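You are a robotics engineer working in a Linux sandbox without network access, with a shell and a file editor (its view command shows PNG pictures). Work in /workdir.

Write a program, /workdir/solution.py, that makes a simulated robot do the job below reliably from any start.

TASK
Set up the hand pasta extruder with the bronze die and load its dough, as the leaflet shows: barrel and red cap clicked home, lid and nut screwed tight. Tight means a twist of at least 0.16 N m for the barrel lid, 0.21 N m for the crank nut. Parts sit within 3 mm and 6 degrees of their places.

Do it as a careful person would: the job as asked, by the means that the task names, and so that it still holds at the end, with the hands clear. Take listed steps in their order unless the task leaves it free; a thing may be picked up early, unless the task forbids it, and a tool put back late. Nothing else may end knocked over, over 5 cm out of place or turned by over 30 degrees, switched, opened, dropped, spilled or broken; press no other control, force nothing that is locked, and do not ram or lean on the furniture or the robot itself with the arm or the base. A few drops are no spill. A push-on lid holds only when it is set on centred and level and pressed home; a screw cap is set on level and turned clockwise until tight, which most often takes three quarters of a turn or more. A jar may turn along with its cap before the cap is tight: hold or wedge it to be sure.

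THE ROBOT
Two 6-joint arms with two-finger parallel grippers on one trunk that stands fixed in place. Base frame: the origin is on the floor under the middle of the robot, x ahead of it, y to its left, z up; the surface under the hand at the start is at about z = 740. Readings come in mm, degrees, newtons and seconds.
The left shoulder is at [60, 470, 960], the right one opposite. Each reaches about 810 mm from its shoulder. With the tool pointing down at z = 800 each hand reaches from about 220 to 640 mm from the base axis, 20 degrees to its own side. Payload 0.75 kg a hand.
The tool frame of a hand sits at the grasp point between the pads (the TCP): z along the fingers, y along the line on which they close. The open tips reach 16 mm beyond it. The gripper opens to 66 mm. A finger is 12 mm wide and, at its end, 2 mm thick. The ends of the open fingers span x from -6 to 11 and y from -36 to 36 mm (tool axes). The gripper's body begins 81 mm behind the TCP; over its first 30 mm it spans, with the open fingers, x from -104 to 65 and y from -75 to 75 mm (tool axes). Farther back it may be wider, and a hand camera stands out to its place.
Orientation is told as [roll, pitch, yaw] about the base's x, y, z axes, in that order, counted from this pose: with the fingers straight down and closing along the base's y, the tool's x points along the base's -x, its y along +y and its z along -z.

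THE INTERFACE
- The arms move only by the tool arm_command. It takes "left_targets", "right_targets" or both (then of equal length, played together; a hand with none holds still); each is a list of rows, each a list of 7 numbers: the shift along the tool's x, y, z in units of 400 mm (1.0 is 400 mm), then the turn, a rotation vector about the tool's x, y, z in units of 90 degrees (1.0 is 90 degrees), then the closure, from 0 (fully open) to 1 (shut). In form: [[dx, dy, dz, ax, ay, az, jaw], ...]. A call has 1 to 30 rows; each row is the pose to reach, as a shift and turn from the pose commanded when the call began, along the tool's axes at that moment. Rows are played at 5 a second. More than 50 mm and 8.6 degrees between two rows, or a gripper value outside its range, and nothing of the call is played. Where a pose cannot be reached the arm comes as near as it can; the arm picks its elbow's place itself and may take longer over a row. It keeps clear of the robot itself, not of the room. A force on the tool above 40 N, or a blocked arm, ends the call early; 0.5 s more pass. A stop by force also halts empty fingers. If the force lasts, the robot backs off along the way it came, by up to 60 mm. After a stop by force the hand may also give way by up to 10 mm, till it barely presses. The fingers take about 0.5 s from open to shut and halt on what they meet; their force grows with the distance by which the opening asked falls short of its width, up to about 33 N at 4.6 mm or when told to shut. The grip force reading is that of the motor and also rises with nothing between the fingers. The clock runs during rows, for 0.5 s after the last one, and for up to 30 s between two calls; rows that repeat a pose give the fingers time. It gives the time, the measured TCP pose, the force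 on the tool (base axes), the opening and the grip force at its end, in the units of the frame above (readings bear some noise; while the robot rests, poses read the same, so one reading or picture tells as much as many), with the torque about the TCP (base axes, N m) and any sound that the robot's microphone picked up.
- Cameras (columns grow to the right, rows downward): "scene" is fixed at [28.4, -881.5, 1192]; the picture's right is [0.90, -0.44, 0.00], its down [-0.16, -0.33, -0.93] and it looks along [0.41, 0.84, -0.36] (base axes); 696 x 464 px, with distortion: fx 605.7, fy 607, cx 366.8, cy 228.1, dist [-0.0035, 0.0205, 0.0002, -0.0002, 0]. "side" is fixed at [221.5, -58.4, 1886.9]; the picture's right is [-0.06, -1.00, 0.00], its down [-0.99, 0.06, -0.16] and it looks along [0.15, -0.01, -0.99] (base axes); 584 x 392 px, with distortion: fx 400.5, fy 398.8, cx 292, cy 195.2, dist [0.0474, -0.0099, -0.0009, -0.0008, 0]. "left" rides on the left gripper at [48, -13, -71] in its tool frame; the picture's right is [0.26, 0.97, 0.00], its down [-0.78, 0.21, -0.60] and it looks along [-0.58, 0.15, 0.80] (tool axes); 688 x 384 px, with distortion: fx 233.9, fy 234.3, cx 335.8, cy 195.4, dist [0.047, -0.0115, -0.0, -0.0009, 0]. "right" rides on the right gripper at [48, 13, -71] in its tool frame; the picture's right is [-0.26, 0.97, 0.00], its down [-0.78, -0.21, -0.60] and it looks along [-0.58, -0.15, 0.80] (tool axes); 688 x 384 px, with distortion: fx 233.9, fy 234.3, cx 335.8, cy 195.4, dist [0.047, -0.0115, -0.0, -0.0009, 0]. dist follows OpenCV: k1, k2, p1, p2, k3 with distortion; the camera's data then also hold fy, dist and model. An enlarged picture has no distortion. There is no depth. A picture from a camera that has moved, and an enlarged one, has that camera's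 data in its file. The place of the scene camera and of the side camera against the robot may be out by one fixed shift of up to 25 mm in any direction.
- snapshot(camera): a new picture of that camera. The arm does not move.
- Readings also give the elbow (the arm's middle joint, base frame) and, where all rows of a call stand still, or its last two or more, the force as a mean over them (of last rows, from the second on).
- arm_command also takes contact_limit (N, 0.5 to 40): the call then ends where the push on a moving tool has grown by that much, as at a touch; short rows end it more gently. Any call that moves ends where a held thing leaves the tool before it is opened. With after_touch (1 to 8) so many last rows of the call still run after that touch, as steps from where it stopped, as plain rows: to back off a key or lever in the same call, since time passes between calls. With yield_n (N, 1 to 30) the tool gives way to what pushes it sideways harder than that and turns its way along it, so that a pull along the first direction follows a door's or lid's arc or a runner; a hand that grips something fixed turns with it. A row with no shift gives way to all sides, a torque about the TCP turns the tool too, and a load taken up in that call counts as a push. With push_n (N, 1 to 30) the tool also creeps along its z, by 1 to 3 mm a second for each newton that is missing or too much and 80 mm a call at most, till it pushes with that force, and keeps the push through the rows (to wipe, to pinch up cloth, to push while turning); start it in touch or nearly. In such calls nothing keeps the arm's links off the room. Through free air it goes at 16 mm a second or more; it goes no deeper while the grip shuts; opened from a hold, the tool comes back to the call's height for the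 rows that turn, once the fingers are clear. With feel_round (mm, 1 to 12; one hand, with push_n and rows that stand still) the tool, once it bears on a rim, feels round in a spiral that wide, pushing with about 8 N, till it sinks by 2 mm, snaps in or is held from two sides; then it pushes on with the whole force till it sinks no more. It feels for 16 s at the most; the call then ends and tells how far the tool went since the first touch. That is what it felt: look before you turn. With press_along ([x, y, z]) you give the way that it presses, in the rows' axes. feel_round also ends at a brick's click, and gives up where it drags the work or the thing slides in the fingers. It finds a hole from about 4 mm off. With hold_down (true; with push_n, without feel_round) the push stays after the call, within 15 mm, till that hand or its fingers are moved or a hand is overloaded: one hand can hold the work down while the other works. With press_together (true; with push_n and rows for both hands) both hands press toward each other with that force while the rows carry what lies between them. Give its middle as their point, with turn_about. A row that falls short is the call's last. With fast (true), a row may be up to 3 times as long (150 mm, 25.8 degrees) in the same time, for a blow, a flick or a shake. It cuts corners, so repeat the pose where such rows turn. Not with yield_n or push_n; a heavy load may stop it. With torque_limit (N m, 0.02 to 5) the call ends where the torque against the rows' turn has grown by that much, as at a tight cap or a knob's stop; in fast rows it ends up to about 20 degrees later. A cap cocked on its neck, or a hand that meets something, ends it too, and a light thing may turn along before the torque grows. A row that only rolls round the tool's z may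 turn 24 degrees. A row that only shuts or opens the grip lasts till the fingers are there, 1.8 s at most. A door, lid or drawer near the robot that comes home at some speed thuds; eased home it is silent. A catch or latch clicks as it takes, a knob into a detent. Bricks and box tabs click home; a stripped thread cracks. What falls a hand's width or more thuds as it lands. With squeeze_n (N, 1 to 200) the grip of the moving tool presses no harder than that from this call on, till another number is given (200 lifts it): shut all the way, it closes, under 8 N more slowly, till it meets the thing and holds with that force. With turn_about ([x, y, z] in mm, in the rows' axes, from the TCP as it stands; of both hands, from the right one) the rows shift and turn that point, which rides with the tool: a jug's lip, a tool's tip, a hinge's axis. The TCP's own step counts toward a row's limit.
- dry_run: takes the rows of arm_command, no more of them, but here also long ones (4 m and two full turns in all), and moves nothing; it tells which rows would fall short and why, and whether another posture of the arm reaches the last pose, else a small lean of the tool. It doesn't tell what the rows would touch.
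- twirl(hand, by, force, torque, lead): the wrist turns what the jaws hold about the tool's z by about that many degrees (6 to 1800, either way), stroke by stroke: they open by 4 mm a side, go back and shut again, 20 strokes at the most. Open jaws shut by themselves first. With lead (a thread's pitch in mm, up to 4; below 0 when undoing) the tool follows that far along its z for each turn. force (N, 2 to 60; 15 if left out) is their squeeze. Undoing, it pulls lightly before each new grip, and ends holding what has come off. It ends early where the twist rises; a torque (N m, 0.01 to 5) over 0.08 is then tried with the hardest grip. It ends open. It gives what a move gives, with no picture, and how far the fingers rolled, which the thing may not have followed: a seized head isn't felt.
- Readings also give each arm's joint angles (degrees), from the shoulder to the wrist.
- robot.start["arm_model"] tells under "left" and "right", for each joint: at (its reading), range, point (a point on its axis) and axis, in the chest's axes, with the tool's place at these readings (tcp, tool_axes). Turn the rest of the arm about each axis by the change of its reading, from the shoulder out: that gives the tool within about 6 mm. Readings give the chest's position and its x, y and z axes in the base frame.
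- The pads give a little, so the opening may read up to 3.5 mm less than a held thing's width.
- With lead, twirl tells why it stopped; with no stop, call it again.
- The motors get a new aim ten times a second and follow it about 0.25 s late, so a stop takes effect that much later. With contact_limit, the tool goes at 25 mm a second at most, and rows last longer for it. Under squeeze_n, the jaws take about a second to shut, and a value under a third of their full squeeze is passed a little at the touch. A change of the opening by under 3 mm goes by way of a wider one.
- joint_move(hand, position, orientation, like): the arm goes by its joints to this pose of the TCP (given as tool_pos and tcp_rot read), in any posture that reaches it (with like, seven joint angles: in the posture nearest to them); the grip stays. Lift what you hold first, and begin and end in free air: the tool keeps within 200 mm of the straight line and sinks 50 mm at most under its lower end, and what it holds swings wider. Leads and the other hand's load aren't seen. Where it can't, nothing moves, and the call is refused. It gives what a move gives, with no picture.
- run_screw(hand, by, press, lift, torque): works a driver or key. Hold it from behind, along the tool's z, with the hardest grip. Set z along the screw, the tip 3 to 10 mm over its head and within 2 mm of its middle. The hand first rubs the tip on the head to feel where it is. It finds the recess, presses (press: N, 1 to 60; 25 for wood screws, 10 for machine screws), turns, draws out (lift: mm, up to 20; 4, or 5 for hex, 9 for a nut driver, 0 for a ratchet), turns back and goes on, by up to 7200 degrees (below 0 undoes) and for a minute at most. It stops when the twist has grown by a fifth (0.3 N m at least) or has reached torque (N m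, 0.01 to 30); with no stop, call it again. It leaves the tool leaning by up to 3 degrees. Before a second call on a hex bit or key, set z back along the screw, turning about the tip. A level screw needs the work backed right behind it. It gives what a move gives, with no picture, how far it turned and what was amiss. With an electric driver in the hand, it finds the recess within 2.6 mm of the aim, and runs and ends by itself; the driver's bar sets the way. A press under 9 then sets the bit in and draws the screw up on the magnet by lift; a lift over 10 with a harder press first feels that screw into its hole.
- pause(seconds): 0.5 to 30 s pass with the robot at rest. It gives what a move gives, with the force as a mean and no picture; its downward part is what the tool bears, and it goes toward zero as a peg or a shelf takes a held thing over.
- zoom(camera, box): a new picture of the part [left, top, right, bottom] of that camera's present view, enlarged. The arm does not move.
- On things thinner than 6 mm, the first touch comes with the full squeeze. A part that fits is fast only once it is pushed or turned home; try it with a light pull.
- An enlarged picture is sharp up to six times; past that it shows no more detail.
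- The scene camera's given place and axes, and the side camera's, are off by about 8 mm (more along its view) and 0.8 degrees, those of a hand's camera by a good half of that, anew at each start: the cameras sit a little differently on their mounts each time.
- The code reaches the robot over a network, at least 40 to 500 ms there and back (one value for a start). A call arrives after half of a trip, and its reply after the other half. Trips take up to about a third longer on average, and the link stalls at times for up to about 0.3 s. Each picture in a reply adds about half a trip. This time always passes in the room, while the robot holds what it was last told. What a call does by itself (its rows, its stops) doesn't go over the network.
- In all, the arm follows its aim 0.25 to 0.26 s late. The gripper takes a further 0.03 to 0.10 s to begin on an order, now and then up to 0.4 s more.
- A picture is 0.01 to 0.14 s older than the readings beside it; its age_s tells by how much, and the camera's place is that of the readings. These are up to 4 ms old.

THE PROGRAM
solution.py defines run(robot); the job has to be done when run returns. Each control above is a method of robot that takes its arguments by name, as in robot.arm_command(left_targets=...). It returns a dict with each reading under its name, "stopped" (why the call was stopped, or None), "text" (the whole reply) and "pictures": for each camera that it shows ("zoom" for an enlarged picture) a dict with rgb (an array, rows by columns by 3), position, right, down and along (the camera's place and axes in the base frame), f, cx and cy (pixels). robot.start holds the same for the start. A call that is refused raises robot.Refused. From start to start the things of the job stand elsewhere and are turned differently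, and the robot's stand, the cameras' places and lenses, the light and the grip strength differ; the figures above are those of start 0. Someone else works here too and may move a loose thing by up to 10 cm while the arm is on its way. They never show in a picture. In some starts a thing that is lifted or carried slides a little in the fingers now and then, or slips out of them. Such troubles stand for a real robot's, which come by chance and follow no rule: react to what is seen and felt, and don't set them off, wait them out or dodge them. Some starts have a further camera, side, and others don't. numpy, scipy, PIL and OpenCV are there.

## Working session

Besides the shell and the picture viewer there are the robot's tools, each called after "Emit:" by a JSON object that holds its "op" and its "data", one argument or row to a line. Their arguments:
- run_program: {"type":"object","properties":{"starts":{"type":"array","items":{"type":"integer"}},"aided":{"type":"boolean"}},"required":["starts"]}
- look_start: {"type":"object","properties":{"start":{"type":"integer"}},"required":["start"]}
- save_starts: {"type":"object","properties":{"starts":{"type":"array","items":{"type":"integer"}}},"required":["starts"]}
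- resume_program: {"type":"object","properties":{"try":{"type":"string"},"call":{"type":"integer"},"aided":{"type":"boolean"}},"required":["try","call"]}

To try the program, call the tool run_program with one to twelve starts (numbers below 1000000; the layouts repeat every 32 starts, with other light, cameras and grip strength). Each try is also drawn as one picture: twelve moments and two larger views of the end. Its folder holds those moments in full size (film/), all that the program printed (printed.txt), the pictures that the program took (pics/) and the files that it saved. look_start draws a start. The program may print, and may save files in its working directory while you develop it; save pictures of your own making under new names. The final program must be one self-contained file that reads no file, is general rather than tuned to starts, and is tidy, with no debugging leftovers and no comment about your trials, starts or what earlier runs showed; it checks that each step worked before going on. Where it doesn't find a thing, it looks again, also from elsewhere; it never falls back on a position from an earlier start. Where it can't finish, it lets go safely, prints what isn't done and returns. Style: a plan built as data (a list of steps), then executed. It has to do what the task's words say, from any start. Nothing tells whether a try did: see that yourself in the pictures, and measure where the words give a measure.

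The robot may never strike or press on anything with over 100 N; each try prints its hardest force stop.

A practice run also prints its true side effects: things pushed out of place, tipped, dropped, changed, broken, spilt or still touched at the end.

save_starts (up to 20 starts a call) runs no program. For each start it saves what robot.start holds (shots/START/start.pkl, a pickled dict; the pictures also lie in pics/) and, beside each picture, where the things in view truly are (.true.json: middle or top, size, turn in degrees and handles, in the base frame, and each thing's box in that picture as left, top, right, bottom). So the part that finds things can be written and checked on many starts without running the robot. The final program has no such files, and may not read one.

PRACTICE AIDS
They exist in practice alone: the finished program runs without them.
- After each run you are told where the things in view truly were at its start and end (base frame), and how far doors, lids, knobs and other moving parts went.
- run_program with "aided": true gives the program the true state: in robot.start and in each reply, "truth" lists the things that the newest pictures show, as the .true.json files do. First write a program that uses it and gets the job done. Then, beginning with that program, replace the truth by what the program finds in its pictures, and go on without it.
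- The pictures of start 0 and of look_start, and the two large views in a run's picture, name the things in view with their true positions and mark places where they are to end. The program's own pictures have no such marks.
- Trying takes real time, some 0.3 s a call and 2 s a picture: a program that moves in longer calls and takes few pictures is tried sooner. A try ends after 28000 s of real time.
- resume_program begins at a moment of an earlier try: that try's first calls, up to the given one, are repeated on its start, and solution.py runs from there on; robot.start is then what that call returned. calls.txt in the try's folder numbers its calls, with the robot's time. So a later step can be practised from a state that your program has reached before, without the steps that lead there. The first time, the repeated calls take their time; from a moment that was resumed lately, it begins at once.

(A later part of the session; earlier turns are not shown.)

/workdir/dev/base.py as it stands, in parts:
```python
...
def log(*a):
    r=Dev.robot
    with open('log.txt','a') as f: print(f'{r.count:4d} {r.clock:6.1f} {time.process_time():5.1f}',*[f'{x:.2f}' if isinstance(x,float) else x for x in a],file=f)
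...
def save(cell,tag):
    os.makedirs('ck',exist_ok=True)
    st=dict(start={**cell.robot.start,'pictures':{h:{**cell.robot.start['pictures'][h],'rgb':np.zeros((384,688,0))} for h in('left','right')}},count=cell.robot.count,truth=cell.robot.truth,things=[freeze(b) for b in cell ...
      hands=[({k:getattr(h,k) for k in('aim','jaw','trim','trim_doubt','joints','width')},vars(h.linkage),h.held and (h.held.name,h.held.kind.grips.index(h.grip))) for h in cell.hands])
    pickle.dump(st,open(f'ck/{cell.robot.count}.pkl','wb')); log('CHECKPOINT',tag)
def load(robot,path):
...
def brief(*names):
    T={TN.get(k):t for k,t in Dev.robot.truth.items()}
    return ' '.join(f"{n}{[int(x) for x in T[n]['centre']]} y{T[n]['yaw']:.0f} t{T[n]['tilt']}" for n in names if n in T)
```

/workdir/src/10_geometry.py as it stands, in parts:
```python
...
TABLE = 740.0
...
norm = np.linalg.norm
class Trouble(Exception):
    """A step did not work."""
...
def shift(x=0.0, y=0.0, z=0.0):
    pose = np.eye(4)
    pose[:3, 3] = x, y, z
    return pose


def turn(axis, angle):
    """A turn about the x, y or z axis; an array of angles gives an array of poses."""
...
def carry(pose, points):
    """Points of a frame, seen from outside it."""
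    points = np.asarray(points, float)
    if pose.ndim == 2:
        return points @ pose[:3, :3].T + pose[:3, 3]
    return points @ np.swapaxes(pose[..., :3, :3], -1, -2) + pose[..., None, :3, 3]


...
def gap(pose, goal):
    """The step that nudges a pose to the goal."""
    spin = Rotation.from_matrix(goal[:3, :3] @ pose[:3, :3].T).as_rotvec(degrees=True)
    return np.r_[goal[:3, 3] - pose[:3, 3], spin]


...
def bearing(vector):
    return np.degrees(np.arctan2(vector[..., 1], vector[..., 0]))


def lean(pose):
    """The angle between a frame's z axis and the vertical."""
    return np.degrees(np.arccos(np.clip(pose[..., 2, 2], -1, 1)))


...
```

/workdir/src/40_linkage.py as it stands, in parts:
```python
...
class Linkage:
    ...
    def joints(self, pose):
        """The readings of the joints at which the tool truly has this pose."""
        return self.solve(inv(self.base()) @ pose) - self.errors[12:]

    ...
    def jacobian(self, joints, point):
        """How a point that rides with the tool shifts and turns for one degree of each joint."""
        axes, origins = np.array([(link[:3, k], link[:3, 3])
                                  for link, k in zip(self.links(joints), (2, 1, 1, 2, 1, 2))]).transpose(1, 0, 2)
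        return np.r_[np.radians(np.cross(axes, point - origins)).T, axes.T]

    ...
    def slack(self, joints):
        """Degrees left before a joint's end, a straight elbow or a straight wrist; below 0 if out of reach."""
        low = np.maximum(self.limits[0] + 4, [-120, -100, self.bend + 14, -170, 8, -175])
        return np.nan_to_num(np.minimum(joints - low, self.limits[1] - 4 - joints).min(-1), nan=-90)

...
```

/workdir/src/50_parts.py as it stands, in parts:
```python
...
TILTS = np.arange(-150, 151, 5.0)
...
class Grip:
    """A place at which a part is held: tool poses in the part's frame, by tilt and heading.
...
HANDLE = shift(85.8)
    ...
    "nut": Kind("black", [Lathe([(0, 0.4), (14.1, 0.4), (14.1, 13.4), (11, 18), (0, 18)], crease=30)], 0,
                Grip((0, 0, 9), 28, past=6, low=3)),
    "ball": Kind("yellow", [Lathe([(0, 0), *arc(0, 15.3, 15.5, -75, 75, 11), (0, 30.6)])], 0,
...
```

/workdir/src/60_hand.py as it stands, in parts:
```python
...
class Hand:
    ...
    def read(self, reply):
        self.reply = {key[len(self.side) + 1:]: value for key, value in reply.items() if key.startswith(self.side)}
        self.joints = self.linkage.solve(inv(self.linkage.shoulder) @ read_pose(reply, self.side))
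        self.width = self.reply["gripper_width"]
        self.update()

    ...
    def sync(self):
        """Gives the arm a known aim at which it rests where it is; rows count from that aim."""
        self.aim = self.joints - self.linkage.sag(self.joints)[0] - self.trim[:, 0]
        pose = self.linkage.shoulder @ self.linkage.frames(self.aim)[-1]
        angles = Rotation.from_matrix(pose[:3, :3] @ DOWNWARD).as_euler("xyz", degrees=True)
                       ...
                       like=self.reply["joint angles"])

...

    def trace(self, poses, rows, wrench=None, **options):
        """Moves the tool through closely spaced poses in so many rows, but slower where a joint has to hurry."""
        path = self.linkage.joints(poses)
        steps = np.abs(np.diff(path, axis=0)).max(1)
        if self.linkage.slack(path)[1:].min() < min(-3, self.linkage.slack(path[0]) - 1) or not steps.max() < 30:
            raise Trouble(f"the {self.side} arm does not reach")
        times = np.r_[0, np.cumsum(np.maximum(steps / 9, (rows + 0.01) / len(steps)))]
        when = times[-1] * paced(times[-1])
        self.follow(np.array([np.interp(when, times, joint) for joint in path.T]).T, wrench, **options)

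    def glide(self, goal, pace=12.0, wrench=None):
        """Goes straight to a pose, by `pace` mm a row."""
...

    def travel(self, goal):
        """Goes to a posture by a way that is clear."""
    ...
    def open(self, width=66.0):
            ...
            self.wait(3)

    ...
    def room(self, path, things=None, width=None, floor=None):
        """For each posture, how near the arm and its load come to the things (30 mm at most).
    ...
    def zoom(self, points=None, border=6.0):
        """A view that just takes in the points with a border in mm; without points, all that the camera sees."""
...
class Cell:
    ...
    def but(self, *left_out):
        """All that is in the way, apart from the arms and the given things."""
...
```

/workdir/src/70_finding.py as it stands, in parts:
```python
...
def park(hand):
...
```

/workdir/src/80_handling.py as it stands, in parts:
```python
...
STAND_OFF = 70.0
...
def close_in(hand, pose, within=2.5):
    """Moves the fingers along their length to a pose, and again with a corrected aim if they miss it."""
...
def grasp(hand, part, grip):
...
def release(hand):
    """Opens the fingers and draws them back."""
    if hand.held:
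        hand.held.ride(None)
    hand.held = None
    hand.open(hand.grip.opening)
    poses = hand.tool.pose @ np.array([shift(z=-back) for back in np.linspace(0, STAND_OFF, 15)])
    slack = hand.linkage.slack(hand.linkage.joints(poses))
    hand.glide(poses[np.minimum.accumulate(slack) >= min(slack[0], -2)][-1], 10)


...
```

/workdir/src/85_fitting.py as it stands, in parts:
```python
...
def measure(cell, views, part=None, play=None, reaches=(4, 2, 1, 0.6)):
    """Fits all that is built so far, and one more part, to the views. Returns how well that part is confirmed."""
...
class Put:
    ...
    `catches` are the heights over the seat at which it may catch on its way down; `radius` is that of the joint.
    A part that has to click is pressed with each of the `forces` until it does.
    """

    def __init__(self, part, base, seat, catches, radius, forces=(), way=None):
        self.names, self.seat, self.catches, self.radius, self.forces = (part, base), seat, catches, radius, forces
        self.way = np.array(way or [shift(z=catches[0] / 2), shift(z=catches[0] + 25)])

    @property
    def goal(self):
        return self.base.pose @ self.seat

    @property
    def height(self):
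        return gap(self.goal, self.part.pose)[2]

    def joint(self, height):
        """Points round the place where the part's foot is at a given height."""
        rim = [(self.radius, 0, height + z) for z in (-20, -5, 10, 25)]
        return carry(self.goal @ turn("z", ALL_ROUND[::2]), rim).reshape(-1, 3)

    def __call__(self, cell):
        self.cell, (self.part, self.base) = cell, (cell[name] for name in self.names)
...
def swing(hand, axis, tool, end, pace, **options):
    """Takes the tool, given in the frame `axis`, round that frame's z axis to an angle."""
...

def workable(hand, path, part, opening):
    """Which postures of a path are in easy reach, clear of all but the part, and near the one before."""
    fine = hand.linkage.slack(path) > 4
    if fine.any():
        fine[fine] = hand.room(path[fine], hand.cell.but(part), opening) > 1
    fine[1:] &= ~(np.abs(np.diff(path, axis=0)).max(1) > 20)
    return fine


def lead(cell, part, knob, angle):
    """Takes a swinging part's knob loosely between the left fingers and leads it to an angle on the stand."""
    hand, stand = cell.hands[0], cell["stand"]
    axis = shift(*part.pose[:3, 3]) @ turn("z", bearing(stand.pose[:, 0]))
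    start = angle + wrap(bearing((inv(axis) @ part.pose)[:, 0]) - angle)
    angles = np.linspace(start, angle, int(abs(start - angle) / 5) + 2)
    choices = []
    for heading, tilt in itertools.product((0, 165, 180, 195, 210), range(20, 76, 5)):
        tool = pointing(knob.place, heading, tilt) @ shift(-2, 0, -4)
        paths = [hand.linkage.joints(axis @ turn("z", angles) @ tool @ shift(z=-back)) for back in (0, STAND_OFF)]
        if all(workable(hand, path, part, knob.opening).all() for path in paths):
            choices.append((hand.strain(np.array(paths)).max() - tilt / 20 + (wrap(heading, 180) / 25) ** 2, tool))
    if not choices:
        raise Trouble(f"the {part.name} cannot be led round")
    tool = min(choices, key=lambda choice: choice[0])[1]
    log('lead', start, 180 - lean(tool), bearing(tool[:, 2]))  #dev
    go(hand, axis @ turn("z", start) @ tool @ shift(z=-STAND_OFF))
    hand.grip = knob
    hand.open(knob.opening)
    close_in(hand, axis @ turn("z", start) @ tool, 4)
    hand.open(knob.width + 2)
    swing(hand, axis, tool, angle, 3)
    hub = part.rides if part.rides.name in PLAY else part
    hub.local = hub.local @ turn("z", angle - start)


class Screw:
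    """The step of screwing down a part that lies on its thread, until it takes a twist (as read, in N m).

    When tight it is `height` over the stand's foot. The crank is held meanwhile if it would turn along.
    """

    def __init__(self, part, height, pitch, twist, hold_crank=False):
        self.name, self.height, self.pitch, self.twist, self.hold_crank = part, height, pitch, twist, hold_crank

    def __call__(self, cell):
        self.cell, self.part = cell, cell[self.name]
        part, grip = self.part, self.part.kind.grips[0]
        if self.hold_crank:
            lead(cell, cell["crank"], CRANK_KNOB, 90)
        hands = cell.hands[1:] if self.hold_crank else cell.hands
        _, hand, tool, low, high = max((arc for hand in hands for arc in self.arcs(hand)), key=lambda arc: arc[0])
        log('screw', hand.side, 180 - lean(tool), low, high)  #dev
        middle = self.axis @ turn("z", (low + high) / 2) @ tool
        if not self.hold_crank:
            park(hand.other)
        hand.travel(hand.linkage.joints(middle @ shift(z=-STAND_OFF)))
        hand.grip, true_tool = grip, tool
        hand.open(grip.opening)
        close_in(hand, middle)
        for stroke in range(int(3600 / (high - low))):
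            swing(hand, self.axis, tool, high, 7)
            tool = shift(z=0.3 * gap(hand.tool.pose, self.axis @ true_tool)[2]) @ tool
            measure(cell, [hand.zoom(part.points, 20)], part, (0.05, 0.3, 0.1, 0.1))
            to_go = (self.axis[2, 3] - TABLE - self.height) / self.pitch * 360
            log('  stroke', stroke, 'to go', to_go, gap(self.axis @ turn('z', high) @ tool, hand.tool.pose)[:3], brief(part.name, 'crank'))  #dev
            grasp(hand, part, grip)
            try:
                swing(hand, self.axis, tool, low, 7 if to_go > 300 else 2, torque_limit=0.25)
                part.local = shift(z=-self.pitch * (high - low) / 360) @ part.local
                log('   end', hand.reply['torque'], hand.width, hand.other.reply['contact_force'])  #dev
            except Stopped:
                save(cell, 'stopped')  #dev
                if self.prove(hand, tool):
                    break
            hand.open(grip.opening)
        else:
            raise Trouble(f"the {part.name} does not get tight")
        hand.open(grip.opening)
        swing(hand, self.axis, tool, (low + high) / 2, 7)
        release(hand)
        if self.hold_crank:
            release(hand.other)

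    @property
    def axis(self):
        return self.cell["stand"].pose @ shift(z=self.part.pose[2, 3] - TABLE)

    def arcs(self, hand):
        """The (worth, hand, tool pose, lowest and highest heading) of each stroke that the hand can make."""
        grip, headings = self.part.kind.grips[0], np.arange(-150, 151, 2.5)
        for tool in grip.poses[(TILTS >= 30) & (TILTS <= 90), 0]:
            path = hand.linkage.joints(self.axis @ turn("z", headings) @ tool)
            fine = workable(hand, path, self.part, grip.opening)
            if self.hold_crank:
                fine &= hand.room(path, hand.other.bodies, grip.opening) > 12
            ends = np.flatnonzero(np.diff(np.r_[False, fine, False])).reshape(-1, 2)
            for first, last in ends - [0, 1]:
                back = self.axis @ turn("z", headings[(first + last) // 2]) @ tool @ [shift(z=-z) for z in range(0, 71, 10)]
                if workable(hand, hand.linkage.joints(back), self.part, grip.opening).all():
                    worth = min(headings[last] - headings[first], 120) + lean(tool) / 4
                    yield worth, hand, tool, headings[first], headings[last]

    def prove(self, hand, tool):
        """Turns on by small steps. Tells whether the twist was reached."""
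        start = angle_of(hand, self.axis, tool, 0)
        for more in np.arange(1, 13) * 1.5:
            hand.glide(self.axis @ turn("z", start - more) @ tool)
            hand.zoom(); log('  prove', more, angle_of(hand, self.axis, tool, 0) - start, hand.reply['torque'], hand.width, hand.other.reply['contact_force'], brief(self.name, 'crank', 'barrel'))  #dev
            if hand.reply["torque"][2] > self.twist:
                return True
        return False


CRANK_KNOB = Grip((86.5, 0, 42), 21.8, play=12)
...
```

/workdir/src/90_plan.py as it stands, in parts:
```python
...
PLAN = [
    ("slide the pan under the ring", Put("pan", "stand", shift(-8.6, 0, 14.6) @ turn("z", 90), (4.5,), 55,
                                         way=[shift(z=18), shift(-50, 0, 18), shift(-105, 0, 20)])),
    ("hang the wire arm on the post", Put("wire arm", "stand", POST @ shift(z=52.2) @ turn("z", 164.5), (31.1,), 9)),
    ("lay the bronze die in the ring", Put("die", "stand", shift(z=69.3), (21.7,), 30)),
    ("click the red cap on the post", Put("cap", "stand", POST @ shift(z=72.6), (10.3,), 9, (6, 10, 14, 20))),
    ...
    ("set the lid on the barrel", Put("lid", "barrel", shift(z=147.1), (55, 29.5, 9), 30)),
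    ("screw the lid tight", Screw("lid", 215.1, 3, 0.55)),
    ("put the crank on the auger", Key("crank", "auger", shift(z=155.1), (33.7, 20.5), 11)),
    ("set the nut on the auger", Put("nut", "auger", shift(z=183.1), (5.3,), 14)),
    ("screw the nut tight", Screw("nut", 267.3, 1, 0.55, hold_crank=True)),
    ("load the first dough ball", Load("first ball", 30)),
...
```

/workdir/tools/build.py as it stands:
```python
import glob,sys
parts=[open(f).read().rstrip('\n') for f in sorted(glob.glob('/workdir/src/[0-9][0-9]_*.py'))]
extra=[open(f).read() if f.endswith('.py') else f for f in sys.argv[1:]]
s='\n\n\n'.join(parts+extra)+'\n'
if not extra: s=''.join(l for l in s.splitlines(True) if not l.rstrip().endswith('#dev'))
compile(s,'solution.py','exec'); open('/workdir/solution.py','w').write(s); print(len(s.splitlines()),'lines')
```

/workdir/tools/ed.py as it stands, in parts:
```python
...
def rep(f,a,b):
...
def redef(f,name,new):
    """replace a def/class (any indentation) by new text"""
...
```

```bash
cd /workdir && python3 - <<'E'
exec(open('tools/ed.py').read())
rep(60,'''    def trace(self''','''    @property
    def softness(self):
        """The matrix that tells by how many mm the fingertips yield to a force in N."""
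        levers = self.linkage.jacobian(self.joints, carry(self.tool.pose, self.tip))[:3]
        return levers * self.GIVE @ levers.T * np.degrees(0.001)

    def trace(self''')
redef(85,'Screw','''
class Screw:
    """The step of screwing the lid down, stroke by stroke. It runs freely for about `run` degrees."""

    FIRM = 0.55    # a reading of the twist in N m that leaves a good margin over the joints' friction

    def __init__(self, part, seat, pitch, run):
        self.name, self.seat, self.pitch, self.run = part, seat, pitch, run

    def __call__(self, cell):
        self.cell, self.part = cell, cell[self.name]
        part, grip = self.part, self.part.kind.grips[0]
        self.hand, self.tool, low, high = self.prepare()
        hand, middle = self.hand, (low + high) / 2
        log('screw', hand.side, 180 - lean(self.tool), low, high)  #dev
        hand.travel(hand.linkage.joints(self.pose(middle) @ shift(z=-STAND_OFF)))
        hand.grip = grip
        hand.open(grip.opening)
        close_in(hand, self.pose(middle))
        while self.run > 10:
            self.regrip(high)
            angle = min(high - low, self.run)
            self.run -= angle
            try:
                swing(hand, self.axis, self.tool, high - angle, 7, torque_limit=0.45)
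            except Stopped:
                self.run = min(self.run, 2 * angle)
            self.sink(angle)
            hand.open(grip.opening)
        self.tighten(low, high)
        swing(hand, self.axis, self.tool, middle, 7)
        release(hand)
        support = measure(cell, [hand.zoom(part.points, 25)], part, (0.1, 1.5, 0.1, 0.1))
        log('  VERIFY', part.name, part.local[2, 3] - self.seat, support, brief(part.name, 'auger', 'barrel'))  #dev
        if support < 0.55 or abs(part.local[2, 3] - self.seat) > 2:
            raise Trouble(f"the {part.name} is not down")

    def prepare(self):
        stroke = self.best_stroke(self.cell.hands)
        park(stroke[0].other)
        return stroke

    @property
    def axis(self):
        return self.cell["stand"].pose @ shift(z=self.part.pose[2, 3] - TABLE)

    def pose(self, heading):
        return self.axis @ turn("z", heading) @ self.tool

    def sink(self, angle):
        self.part.local = shift(z=max(self.part.local[2, 3] - self.pitch * angle / 360, self.seat))

    def best_stroke(self, hands, avoid=()):
        """The hand, its tool pose and its lowest and highest heading for the best stroke round the part."""
        grip, headings, strokes = self.part.kind.grips[0], np.arange(-150, 151, 2.5), []
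        for hand, tool in itertools.product(hands, grip.poses[(TILTS >= 30) & (TILTS <= 90), 0]):
            path = hand.linkage.joints(self.axis @ turn("z", headings) @ tool)
            fine = workable(hand, path, self.cell.but(self.part) + list(avoid), grip.opening)
            for first, last in np.flatnonzero(np.diff(np.r_[False, fine, False])).reshape(-1, 2) - [0, 1]:
                way_in = self.axis @ turn("z", headings[(first + last) // 2]) @ tool @ RETREAT
                if workable(hand, hand.linkage.joints(way_in), self.cell.but(self.part), grip.opening).all():
                    worth = min(headings[last] - headings[first], 120) + lean(tool) / 4
                    strokes.append((worth, hand, tool, headings[first], headings[last]))
        if not strokes:
            raise Trouble(f"the {self.name} is out of reach")
        return max(strokes, key=lambda stroke: stroke[0])[1:]

    def regrip(self, heading):
        """Swings the open fingers round to a heading and shuts them on the part where it is seen."""
        hand, part = self.hand, self.part
        swing(hand, self.axis, self.tool, heading, 7)
        if measure(self.cell, [hand.zoom(part.points, 20)], part, (0.05, 0.1, 0.1, 0.1)) < 0.5:
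            raise Trouble(f"the {part.name} is not on its thread")
        pose = shift(*(part.pose - self.axis)[:2, 3]) @ self.pose(heading)
        log('  stroke', self.run, gap(pose, hand.tool.pose)[:3], brief(part.name, 'auger'))  #dev
        if norm(gap(hand.tool.pose, pose)[:3]) > 3:
            hand.glide(pose @ shift(z=-20))
            close_in(hand, pose, 3)
        grasp(hand, part, hand.grip)

    def tighten(self, low, high):
        """Turns on by small steps until the twist is firm."""
        hand = self.hand
        for _ in range(int(600 / (high - low))):
            self.regrip(high)
            for heading in np.arange(high - 4, low, -4):
                hand.glide(self.pose(heading))
                self.sink(4)
                hand.zoom(); log('  tighten', heading, hand.reply['torque'][2], hand.width, brief(self.name))  #dev
                if hand.reply["torque"][2] > self.FIRM:
                    hand.glide(self.pose(heading + 4))
                    return hand.open(hand.grip.opening)
            hand.open(hand.grip.opening)
        raise Trouble(f"the {self.name} does not get tight")


class ScrewNut(Screw):
    """The step of screwing the nut down while the other hand keeps the crank, and so the auger, from turning."""

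    STIFF = 0.12    # N m; from this twist on it is some 100 degrees to the thread's end

    def __call__(self, cell):
        super().__call__(cell)
        release(self.hand.other)

    def prepare(self):
        left, right = self.cell.hands
        lead(self.cell, self.cell["crank"], CRANK_KNOB, 94)
        return self.best_stroke([right], left.bodies)

    def tighten(self, low, high):
        """Turns on to the thread's end, where the fingers slide on the nut.

        The twist is told by how far the crank pushes the other hand aside. The turning hand pushes back
        with the same force, so that the barrel is not levered out of its ring.
        """
        hand, holder, crank = self.hand, self.hand.other, self.cell["crank"]
        rest, push = holder.tool.pose, -crank.pose[:3, 1]
        high = min(high, bearing(crank.pose[:, 0]) + 15)
        low, stiff = max(low, high - 55), 0
        for _ in range(int(900 / (high - low))):
            self.regrip(high)
            force = 0.0
            for heading in np.arange(high - 9, low, -9):
                hand.glide(shift(*hand.softness @ push * force) @ self.pose(heading))
                self.sink(9)
                yielded = gap(rest, holder.tool.pose)[:3] @ push / (push @ holder.softness @ push)
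                force = np.clip(yielded + min(2 * yielded, 0.8), 0, 4)
                stiff += 9 * (force * HANDLE[0, 3] / 1000 > self.STIFF)
                hand.cell.robot.zoom(camera='scene',box=[0,0,696,464]); log('  tighten', heading, force * .086, stiff, hand.reply['torque'][2], hand.width, brief(self.name, 'auger'))  #dev
                if hand.width < hand.grip.width - 2.2:
                    break
            hand.glide(self.pose(heading + 3 * force))
            hand.open(hand.grip.opening)
            if stiff > 140:
                return
        raise Trouble("the nut does not get tight")
''')
redef(85,'workable','''
def workable(hand, path, things, opening):
    """Which postures of a path are in easy reach, clear of the things, and near the one before."""
    fine = hand.linkage.slack(path) > 4
    if fine.any():
        fine[fine] = hand.room(path[fine], things, opening) > 1
    fine[1:] &= ~(np.abs(np.diff(path, axis=0)).max(1) > 20)
    return fine
''')
rep(85,'workable(hand, path, part, knob.opening)','workable(hand, path, cell.but(part), knob.opening)')
rep(80,'''LIFT = ''','''RETREAT = np.array([shift(z=-back) for back in np.linspace(0, STAND_OFF, 15)])
LIFT = ''')
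rep(80,'''hand.tool.pose @ np.array([shift(z=-back) for back in np.linspace(0, STAND_OFF, 15)])''','hand.tool.pose @ RETREAT')
rep(90,'Screw("lid", 215.1, 3, 0.55)','Screw("lid", 138.1, 3, 1050)')
rep(90,'Screw("nut", 267.3, 1, 0.55, hold_crank=True)','ScrewNut("nut", 176.7, 1, 2190)')
rep(50,'Grip((0, 0, 9), 28, past=6, low=3)','Grip((0, 0, 8), 28, past=9, low=2.5)')
E
cat > dev/e5.py <<'E'
def experiment(robot):
    cell=load(robot,'/workdir/runs/016_start0/ck/205.pkl')
    for h in cell.hands: h.sync()
    for text,step in PLAN[7:]:
        log('STEP',text); cell.heard=''; step(cell); save(cell,text)
E
python3 tools/build.py dev/base.py dev/e5.py; cat > tools/lg <<'E'
#!/bin/bash
# lg RUN[_start] : compact log
r=${1/_/_start}; [[ $r == *start* ]] || r="$r*"; cat /workdir/runs/$r/log.txt | sed 's/TRUE//g; s/\.0\([],\ ]\)/\1/g; s/  */ /g; s/\[ /[/g; s/-0\. /0 /g; s/\. / /g' | grep -v "joints allow a turn about the tool's z of: [^|]*$" | sed -E '/STEP|CHECK|END|TEXT|TROUBLE/!s/^ [0-9]+ [0-9.]+ [0-9.]+ //' | grep -v '^ *[~^]*$'
E
```

```text
1988 lines
```

Emit:
{"op": "resume_program", "data": {
  "try": "016_start0",
  "call": 205,
  "aided": true
}}

```text
start 0: the program ran to its end; ended at 1369 s after 412 calls; force stops 0; side effects: hp lump0 is still touched; picture: runs/039_start0/film.png
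truly, at the start (base frame, mm): small floured pan middle [315.0, 118.0, 750.0], turned -175.0 degrees; swing wire arm middle [401.0, 437.0, 751.0], turned 90.0 degrees; bronze rigatoni die middle [390.0, -184.0, 751.0], turned -165.0 degrees; hopper funnel middle [523.0, 204.0, 758.0], turned -82.0 degrees; feed auger middle [610.0, -134.0, 834.0], turned 101.0 degrees; extruder crank middle [293.0, -325.0, 751.0], turned -83.0 degrees; firm dough ball middle [590.0, 276.0, 754.0], turned -146.0 degrees; firm dough ball middle [431.0, 226.0, 754.0], turned -3.0 degrees; loop pusher middle [449.0, 318.0, 786.0], turned 86.0 degrees; post cap middle [273.0, -41.0, 748.0], turned -165.0 degrees; extruder barrel middle [562.0, -469.0, 815.0], turned 85.0 degrees; barrel lid middle [629.0, 41.0, 755.0], turned 176.0 degrees; crank nut middle [389.0, -353.0, 749.0], turned -50.0 degrees; steel spaghetti die middle [306.0, -115.0, 751.0], turned -90.0 degrees; extruder stand middle [481.0, 6.0, 785.0], turned -90.0 degrees; dough board middle [521.0, 315.0, 744.0], turned -90.0 degrees
truly, at the end (base frame, mm): small floured pan middle [315.0, 118.0, 750.0], turned -175.0 degrees; swing wire arm middle [410.0, 118.0, 801.0], turned 165.0 degrees; hopper funnel middle [470.0, -61.0, 934.0], turned -169.0 degrees; feed auger middle [471.0, 2.0, 926.0], turned 83.0 degrees; extruder crank middle [470.0, 49.0, 1017.0], turned 92.0 degrees; firm dough ball middle [591.0, 276.0, 804.0], turned -146.0 degrees; firm dough ball middle [431.0, 226.0, 754.0], turned -3.0 degrees; loop pusher middle [449.0, 318.0, 786.0], turned 86.0 degrees; post cap middle [471.0, 88.0, 821.0], turned -142.0 degrees; extruder barrel middle [471.0, -25.0, 893.0], turned -91.0 degrees; barrel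 lid middle [471.0, 4.0, 971.0], turned -179.0 degrees; crank nut middle [471.0, 6.0, 1017.0], turned 11.0 degrees; dough board middle [521.0, 315.0, 744.0], turned -90.0 degrees; extruder stand middle [481.0, 6.0, 785.0], turned -90.0 degrees; leaflet middle [776.0, -16.0, 873.0], turned -91.0 degrees
<run_path>.Trouble: no clear way for the left arm
```

```bash
cd /workdir && tools/lg 039 | cut -c1-200 | grep -v "sight\|measure\|close in" | awk '!/^stroke/ || NR%4==0'
```

```text
 206 453.9 0.9 TEXT joint_move 
 207 454.7 0.9 STEP set the lid on the barrel
fetch lid 6.15
take lid left tilt 45.00 moved [1.7 1.1 1.1 -0.1 -0.1 0 ]
peck 55 44.73 [-1.1 -0.4 0 0.1 0.4 -0.1] offset [0 0 0.]
peck 29.50 18.61 [0.9 1 0 0.2 0.2 0.3] offset [0.6 0.2 0 ]
peck 9 0.36 [0.7 -0.7 0 0 -0.1 -0.1] offset [0.1 -0.3 0 ]
down [0.7 -0.7 0.4 0 -0.1 -0.1]
VERIFY lid [-0.1 -0.1 0.6 0.2 1 0 ] 0.87 lid[471, -1, 979] y178 t1
 232 501.9 3.6 CHECKPOINT set the lid on the barrel
 232 501.9 3.6 STEP screw the lid tight
screw left 40.00 -110.00 12.50
stroke 682.50 [0.7 1.6 1.8] lid[471, -3, 977] y171 t1 auger[471, -1, 925] y133 t1
stroke 192.50 [1.5 0.3 1.3] lid[471, -2, 972] y42 t1 auger[471, -1, 925] y133 t0
tighten 8.50 0.01 57.50 lid[472, -1, 970] y-154 t0
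tighten 4.50 0.07 57.50 lid[472, -1, 970] y-158 t0
tighten 0.50 0.16 57.50 lid[472, -1, 970] y-162 t0
tighten -3.50 0.21 57.50 lid[472, -1, 970] y-166 t0
tighten -7.50 0.22 57.50 lid[472, -1, 970] y-170 t0
tighten -11.50 0.29 57.50 lid[472, -1, 970] y-173 t0
tighten -15.50 0.25 57.50 lid[472, -1, 970] y-177 t0
tighten -19.50 0.23 57.50 lid[472, -1, 970] y178 t0
tighten -23.50 0.56 57.30 lid[472, 0, 970] y178 t0
VERIFY lid 1.37 0.71 lid[472, -2, 971] y-179 t1 auger[471, -1, 925] y133 t1 barrel[471, -28, 892] y-91 t1
 332 737.6 6.2 CHECKPOINT screw the lid tight
 332 737.6 6.2 STEP put the crank on the auger
fetch crank 4.34
take crank right tilt 85.00 moved [0 0.3 0.3 0.1 -0.1 -0.3]
peck 33.70 21.28 [1.2 -1.9 0 -0.1 0.4 -0.4] offset [0 0 0.]
peck 20.50 10.56 [0.9 0.3 0 -0.2 0 -0.2] offset [-0.6 0.9 0 ]
down [0.7 -0.3 -0.7 -0.1 0.1 0.1]
VERIFY crank [0.4 -0.3 0.1 -1.5 -1.4 -0.9] 0.61 crank[440, 31, 1016] y134 t5
 359 787.1 8.3 CHECKPOINT put the crank on the auger
 359 787.1 8.3 STEP set the nut on the auger
fetch nut 2.85
take nut right tilt 30.00 moved [-0.7 1.8 0.6 0 0 0 ]
peck 5.30 -1.31 [2.1 -1 0 0.2 -0.4 -0.2] offset [0 0 0.]
down [2.1 -1 -1.3 0.2 -0.4 -0.2]
VERIFY nut [1.2 -0.5 -0.7 -0.2 0.2 0 ] 0.88 nut[471, -1, 1023] y-117 t0
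 380 833.1 9.8 CHECKPOINT set the nut on the auger
 380 833.1 9.8 STEP screw the nut tight
lead 132.53 50.00 180.00
screw right 60.00 -2.50 112.50
stroke 2190 [-0.2 2.3 -0.3] nut[471, -1, 1023] y-156 t0 auger[471, -1, 925] y94 t0
stroke 1730.00 [0.4 0.4 2.4] nut[470, -1, 1021] y109 t0 auger[470, -1, 925] y92 t0
stroke 1270.00 [0.8 -0.3 2.5] nut[470, 0, 1020] y12 t0 auger[471, 0, 925] y91 t0
stroke 810.00 [1.1 -0.2 -1.9] nut[471, 0, 1019] y-86 t0 auger[471, 0, 925] y92 t0
stroke 350.00 [0.7 -1.3 3.5] nut[472, 0, 1018] y178 t1 auger[471, 0, 925] y92 t1
tighten 100.06 0.02 0 0.16 26.90 nut[471, 0, 1017] y-175 t0 auger[471, 0, 925] y84 t0
tighten 91.06 0.03 0 0.15 26.90 nut[470, 0, 1017] y176 t0 auger[471, 0, 925] y84 t0
tighten 82.06 0.07 0 0.30 26.90 nut[471, 1, 1017] y167 t1 auger[472, 0, 925] y84 t1
tighten 73.06 0.08 0 0.12 26.90 nut[472, 1, 1017] y159 t1 auger[472, 0, 925] y84 t1
tighten 64.06 0.10 0 0.19 26.90 nut[472, 1, 1017] y150 t1 auger[472, 0, 926] y84 t1
tighten 55.06 0.11 0 0.24 26.90 nut[473, 1, 1017] y141 t1 auger[472, 0, 925] y84 t1
tighten 100.06 0.11 0 0.18 26.70 nut[469, 2, 1017] y133 t1 auger[470, 0, 926] y82 t1
tighten 91.06 0.13 9 0.26 26.70 nut[471, 2, 1017] y125 t1 auger[471, 0, 925] y82 t1
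tighten 82.06 0.13 18 0.28 26.70 nut[471, 2, 1017] y116 t1 auger[471, 0, 926] y82 t1
tighten 73.06 0.14 27 0.17 26.70 nut[471, 2, 1017] y108 t1 auger[472, 0, 926] y82 t1
tighten 64.06 0.14 36 0.29 26.70 nut[472, 2, 1017] y98 t1 auger[472, 0, 926] y82 t1
tighten 55.06 0.15 45 0.36 26.70 nut[472, 2, 1017] y90 t1 auger[471, 0, 925] y82 t1
tighten 100.06 0.14 54 0.34 26.70 nut[467, 2, 1017] y87 t2 auger[469, 0, 926] y79 t2
tighten 91.06 0.16 63 0.34 26.70 nut[469, 3, 1017] y80 t2 auger[470, 1, 926] y79 t2
tighten 82.06 0.16 72 0.38 26.70 nut[469, 3, 1017] y71 t2 auger[470, 1, 926] y79 t2
tighten 73.06 0.17 81 0.35 26.70 nut[470, 3, 1017] y63 t1 auger[470, 1, 926] y80 t1
tighten 64.06 0.18 90 0.35 26.70 nut[470, 4, 1017] y54 t1 auger[470, 1, 926] y80 t1
tighten 55.06 0.18 99 0.46 26.70 nut[470, 3, 1017] y45 t1 auger[470, 1, 926] y79 t1
stroke 5.00 [0.7 0.2 -1.9] nut[471, 4, 1017] y50 t1 auger[472, 1, 926] y84 t2
tighten 100.06 0.14 108 0.29 26.70 nut[467, 3, 1017] y43 t2 auger[470, 1, 926] y79 t2
tighten 91.06 0.19 117 0.55 26.90 nut[468, 5, 1017] y40 t2 auger[470, 2, 926] y77 t2
tighten 82.06 0.20 126 0.50 26.90 nut[468, 5, 1017] y32 t2 auger[470, 2, 926] y77 t2
tighten 73.06 0.21 135 0.43 26.90 nut[470, 6, 1017] y23 t2 auger[471, 2, 926] y78 t2
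tighten 64.06 0.22 144 0.44 26.90 nut[470, 6, 1017] y15 t2 auger[471, 3, 926] y78 t2
tighten 55.06 0.22 153 0.43 26.90 nut[471, 6, 1017] y6 t2 auger[470, 3, 926] y78 t2
VERIFY nut -0.18 0.90 nut[471, 6, 1017] y11 t2 auger[471, 2, 926] y83 t2 barrel[471, -25, 893] y-91 t2
 608 1346.6 14.8 CHECKPOINT screw the nut tight
 608 1346.6 14.8 STEP load the first dough ball
fetch first ball inf
stopover 4.66 (array([325.1, -20 ]), np.float64(0.0))
take first ball left tilt 5.00 moved [-0.7 2 1.6 0 0 0 ]
Traceback (most recent call last):
 File "solution.py", line 1419, in go
 raise Trouble("the other arm is in the way")
<run_path>.Trouble: the other arm is in the way
During handling of the above exception, another exception occurred:
Traceback (most recent call last):
 File "solution.py", line 1974, in run
 try: experiment(robot)
 File "solution.py", line 1987, in experiment
 log('STEP',text); cell.heard=''; step(cell); save(cell,text)
 File "solution.py", line 1576, in __call__
 self.offer()
 File "solution.py", line 1585, in offer
 self.hand = hand = fetch(self.cell, part, self.goal, self.way)
 File "solution.py", line 1524, in fetch
 set_down(hand, pose)
 File "solution.py", line 1497, in set_down
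 go(hand, LIFT[-1] @ pose @ inv(part.local))
 File "solution.py", line 1425, in go
 hand.travel(posture)
 File "solution.py", line 1027, in travel
 for start, end in itertools.pairwise(self.way_to(goal)):
 File "solution.py", line 1115, in way_to
 raise Trouble(f"no clear way for the {self.side} arm")
<run_path>.Trouble: no clear way for the left arm
 617 1368.5 21.2 END
```

```bash
cd /workdir && wc -l src/*.py dev/*.py tools/*
```

```text
   101 src/10_geometry.py
   229 src/20_solids.py
   190 src/30_vision.py
   135 src/40_linkage.py
   114 src/50_parts.py
    89 src/55_search.py
   334 src/60_hand.py
    85 src/70_finding.py
    27 src/75_parts_finding.py
   203 src/80_handling.py
   346 src/85_fitting.py
    20 src/90_plan.py
    21 src/base0.py
    74 src/kin0.py
    82 dev/base.py
    18 dev/e1.py
    13 dev/e2.py
    12 dev/e3.py
    14 dev/e4.py
     5 dev/e5.py
    34 dev/e6.py
    18 dev/e7.py
     6 tools/build.py
  1465 tools/calrec.pkl
     2 tools/cams.pkl
    12 tools/ed.py
    17 tools/lay.py
     3 tools/lg
    44 tools/lib.py
     3 tools/lk.pkl
    38 tools/meas1.py
    59 tools/meas2.py
    26 tools/meas3.py
    41 tools/meas4.py
     9 tools/meas5.py
    25 tools/meas6.py
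    66 tools/meas7.py
    15 tools/mont.py
    17 tools/offline.py
    10 tools/ov.py
     0 tools/params.json
     0 tools/params2.json
    15 tools/plot.py
    44 tools/pshapes.py
    11 tools/stitch.py
  4092 total
```

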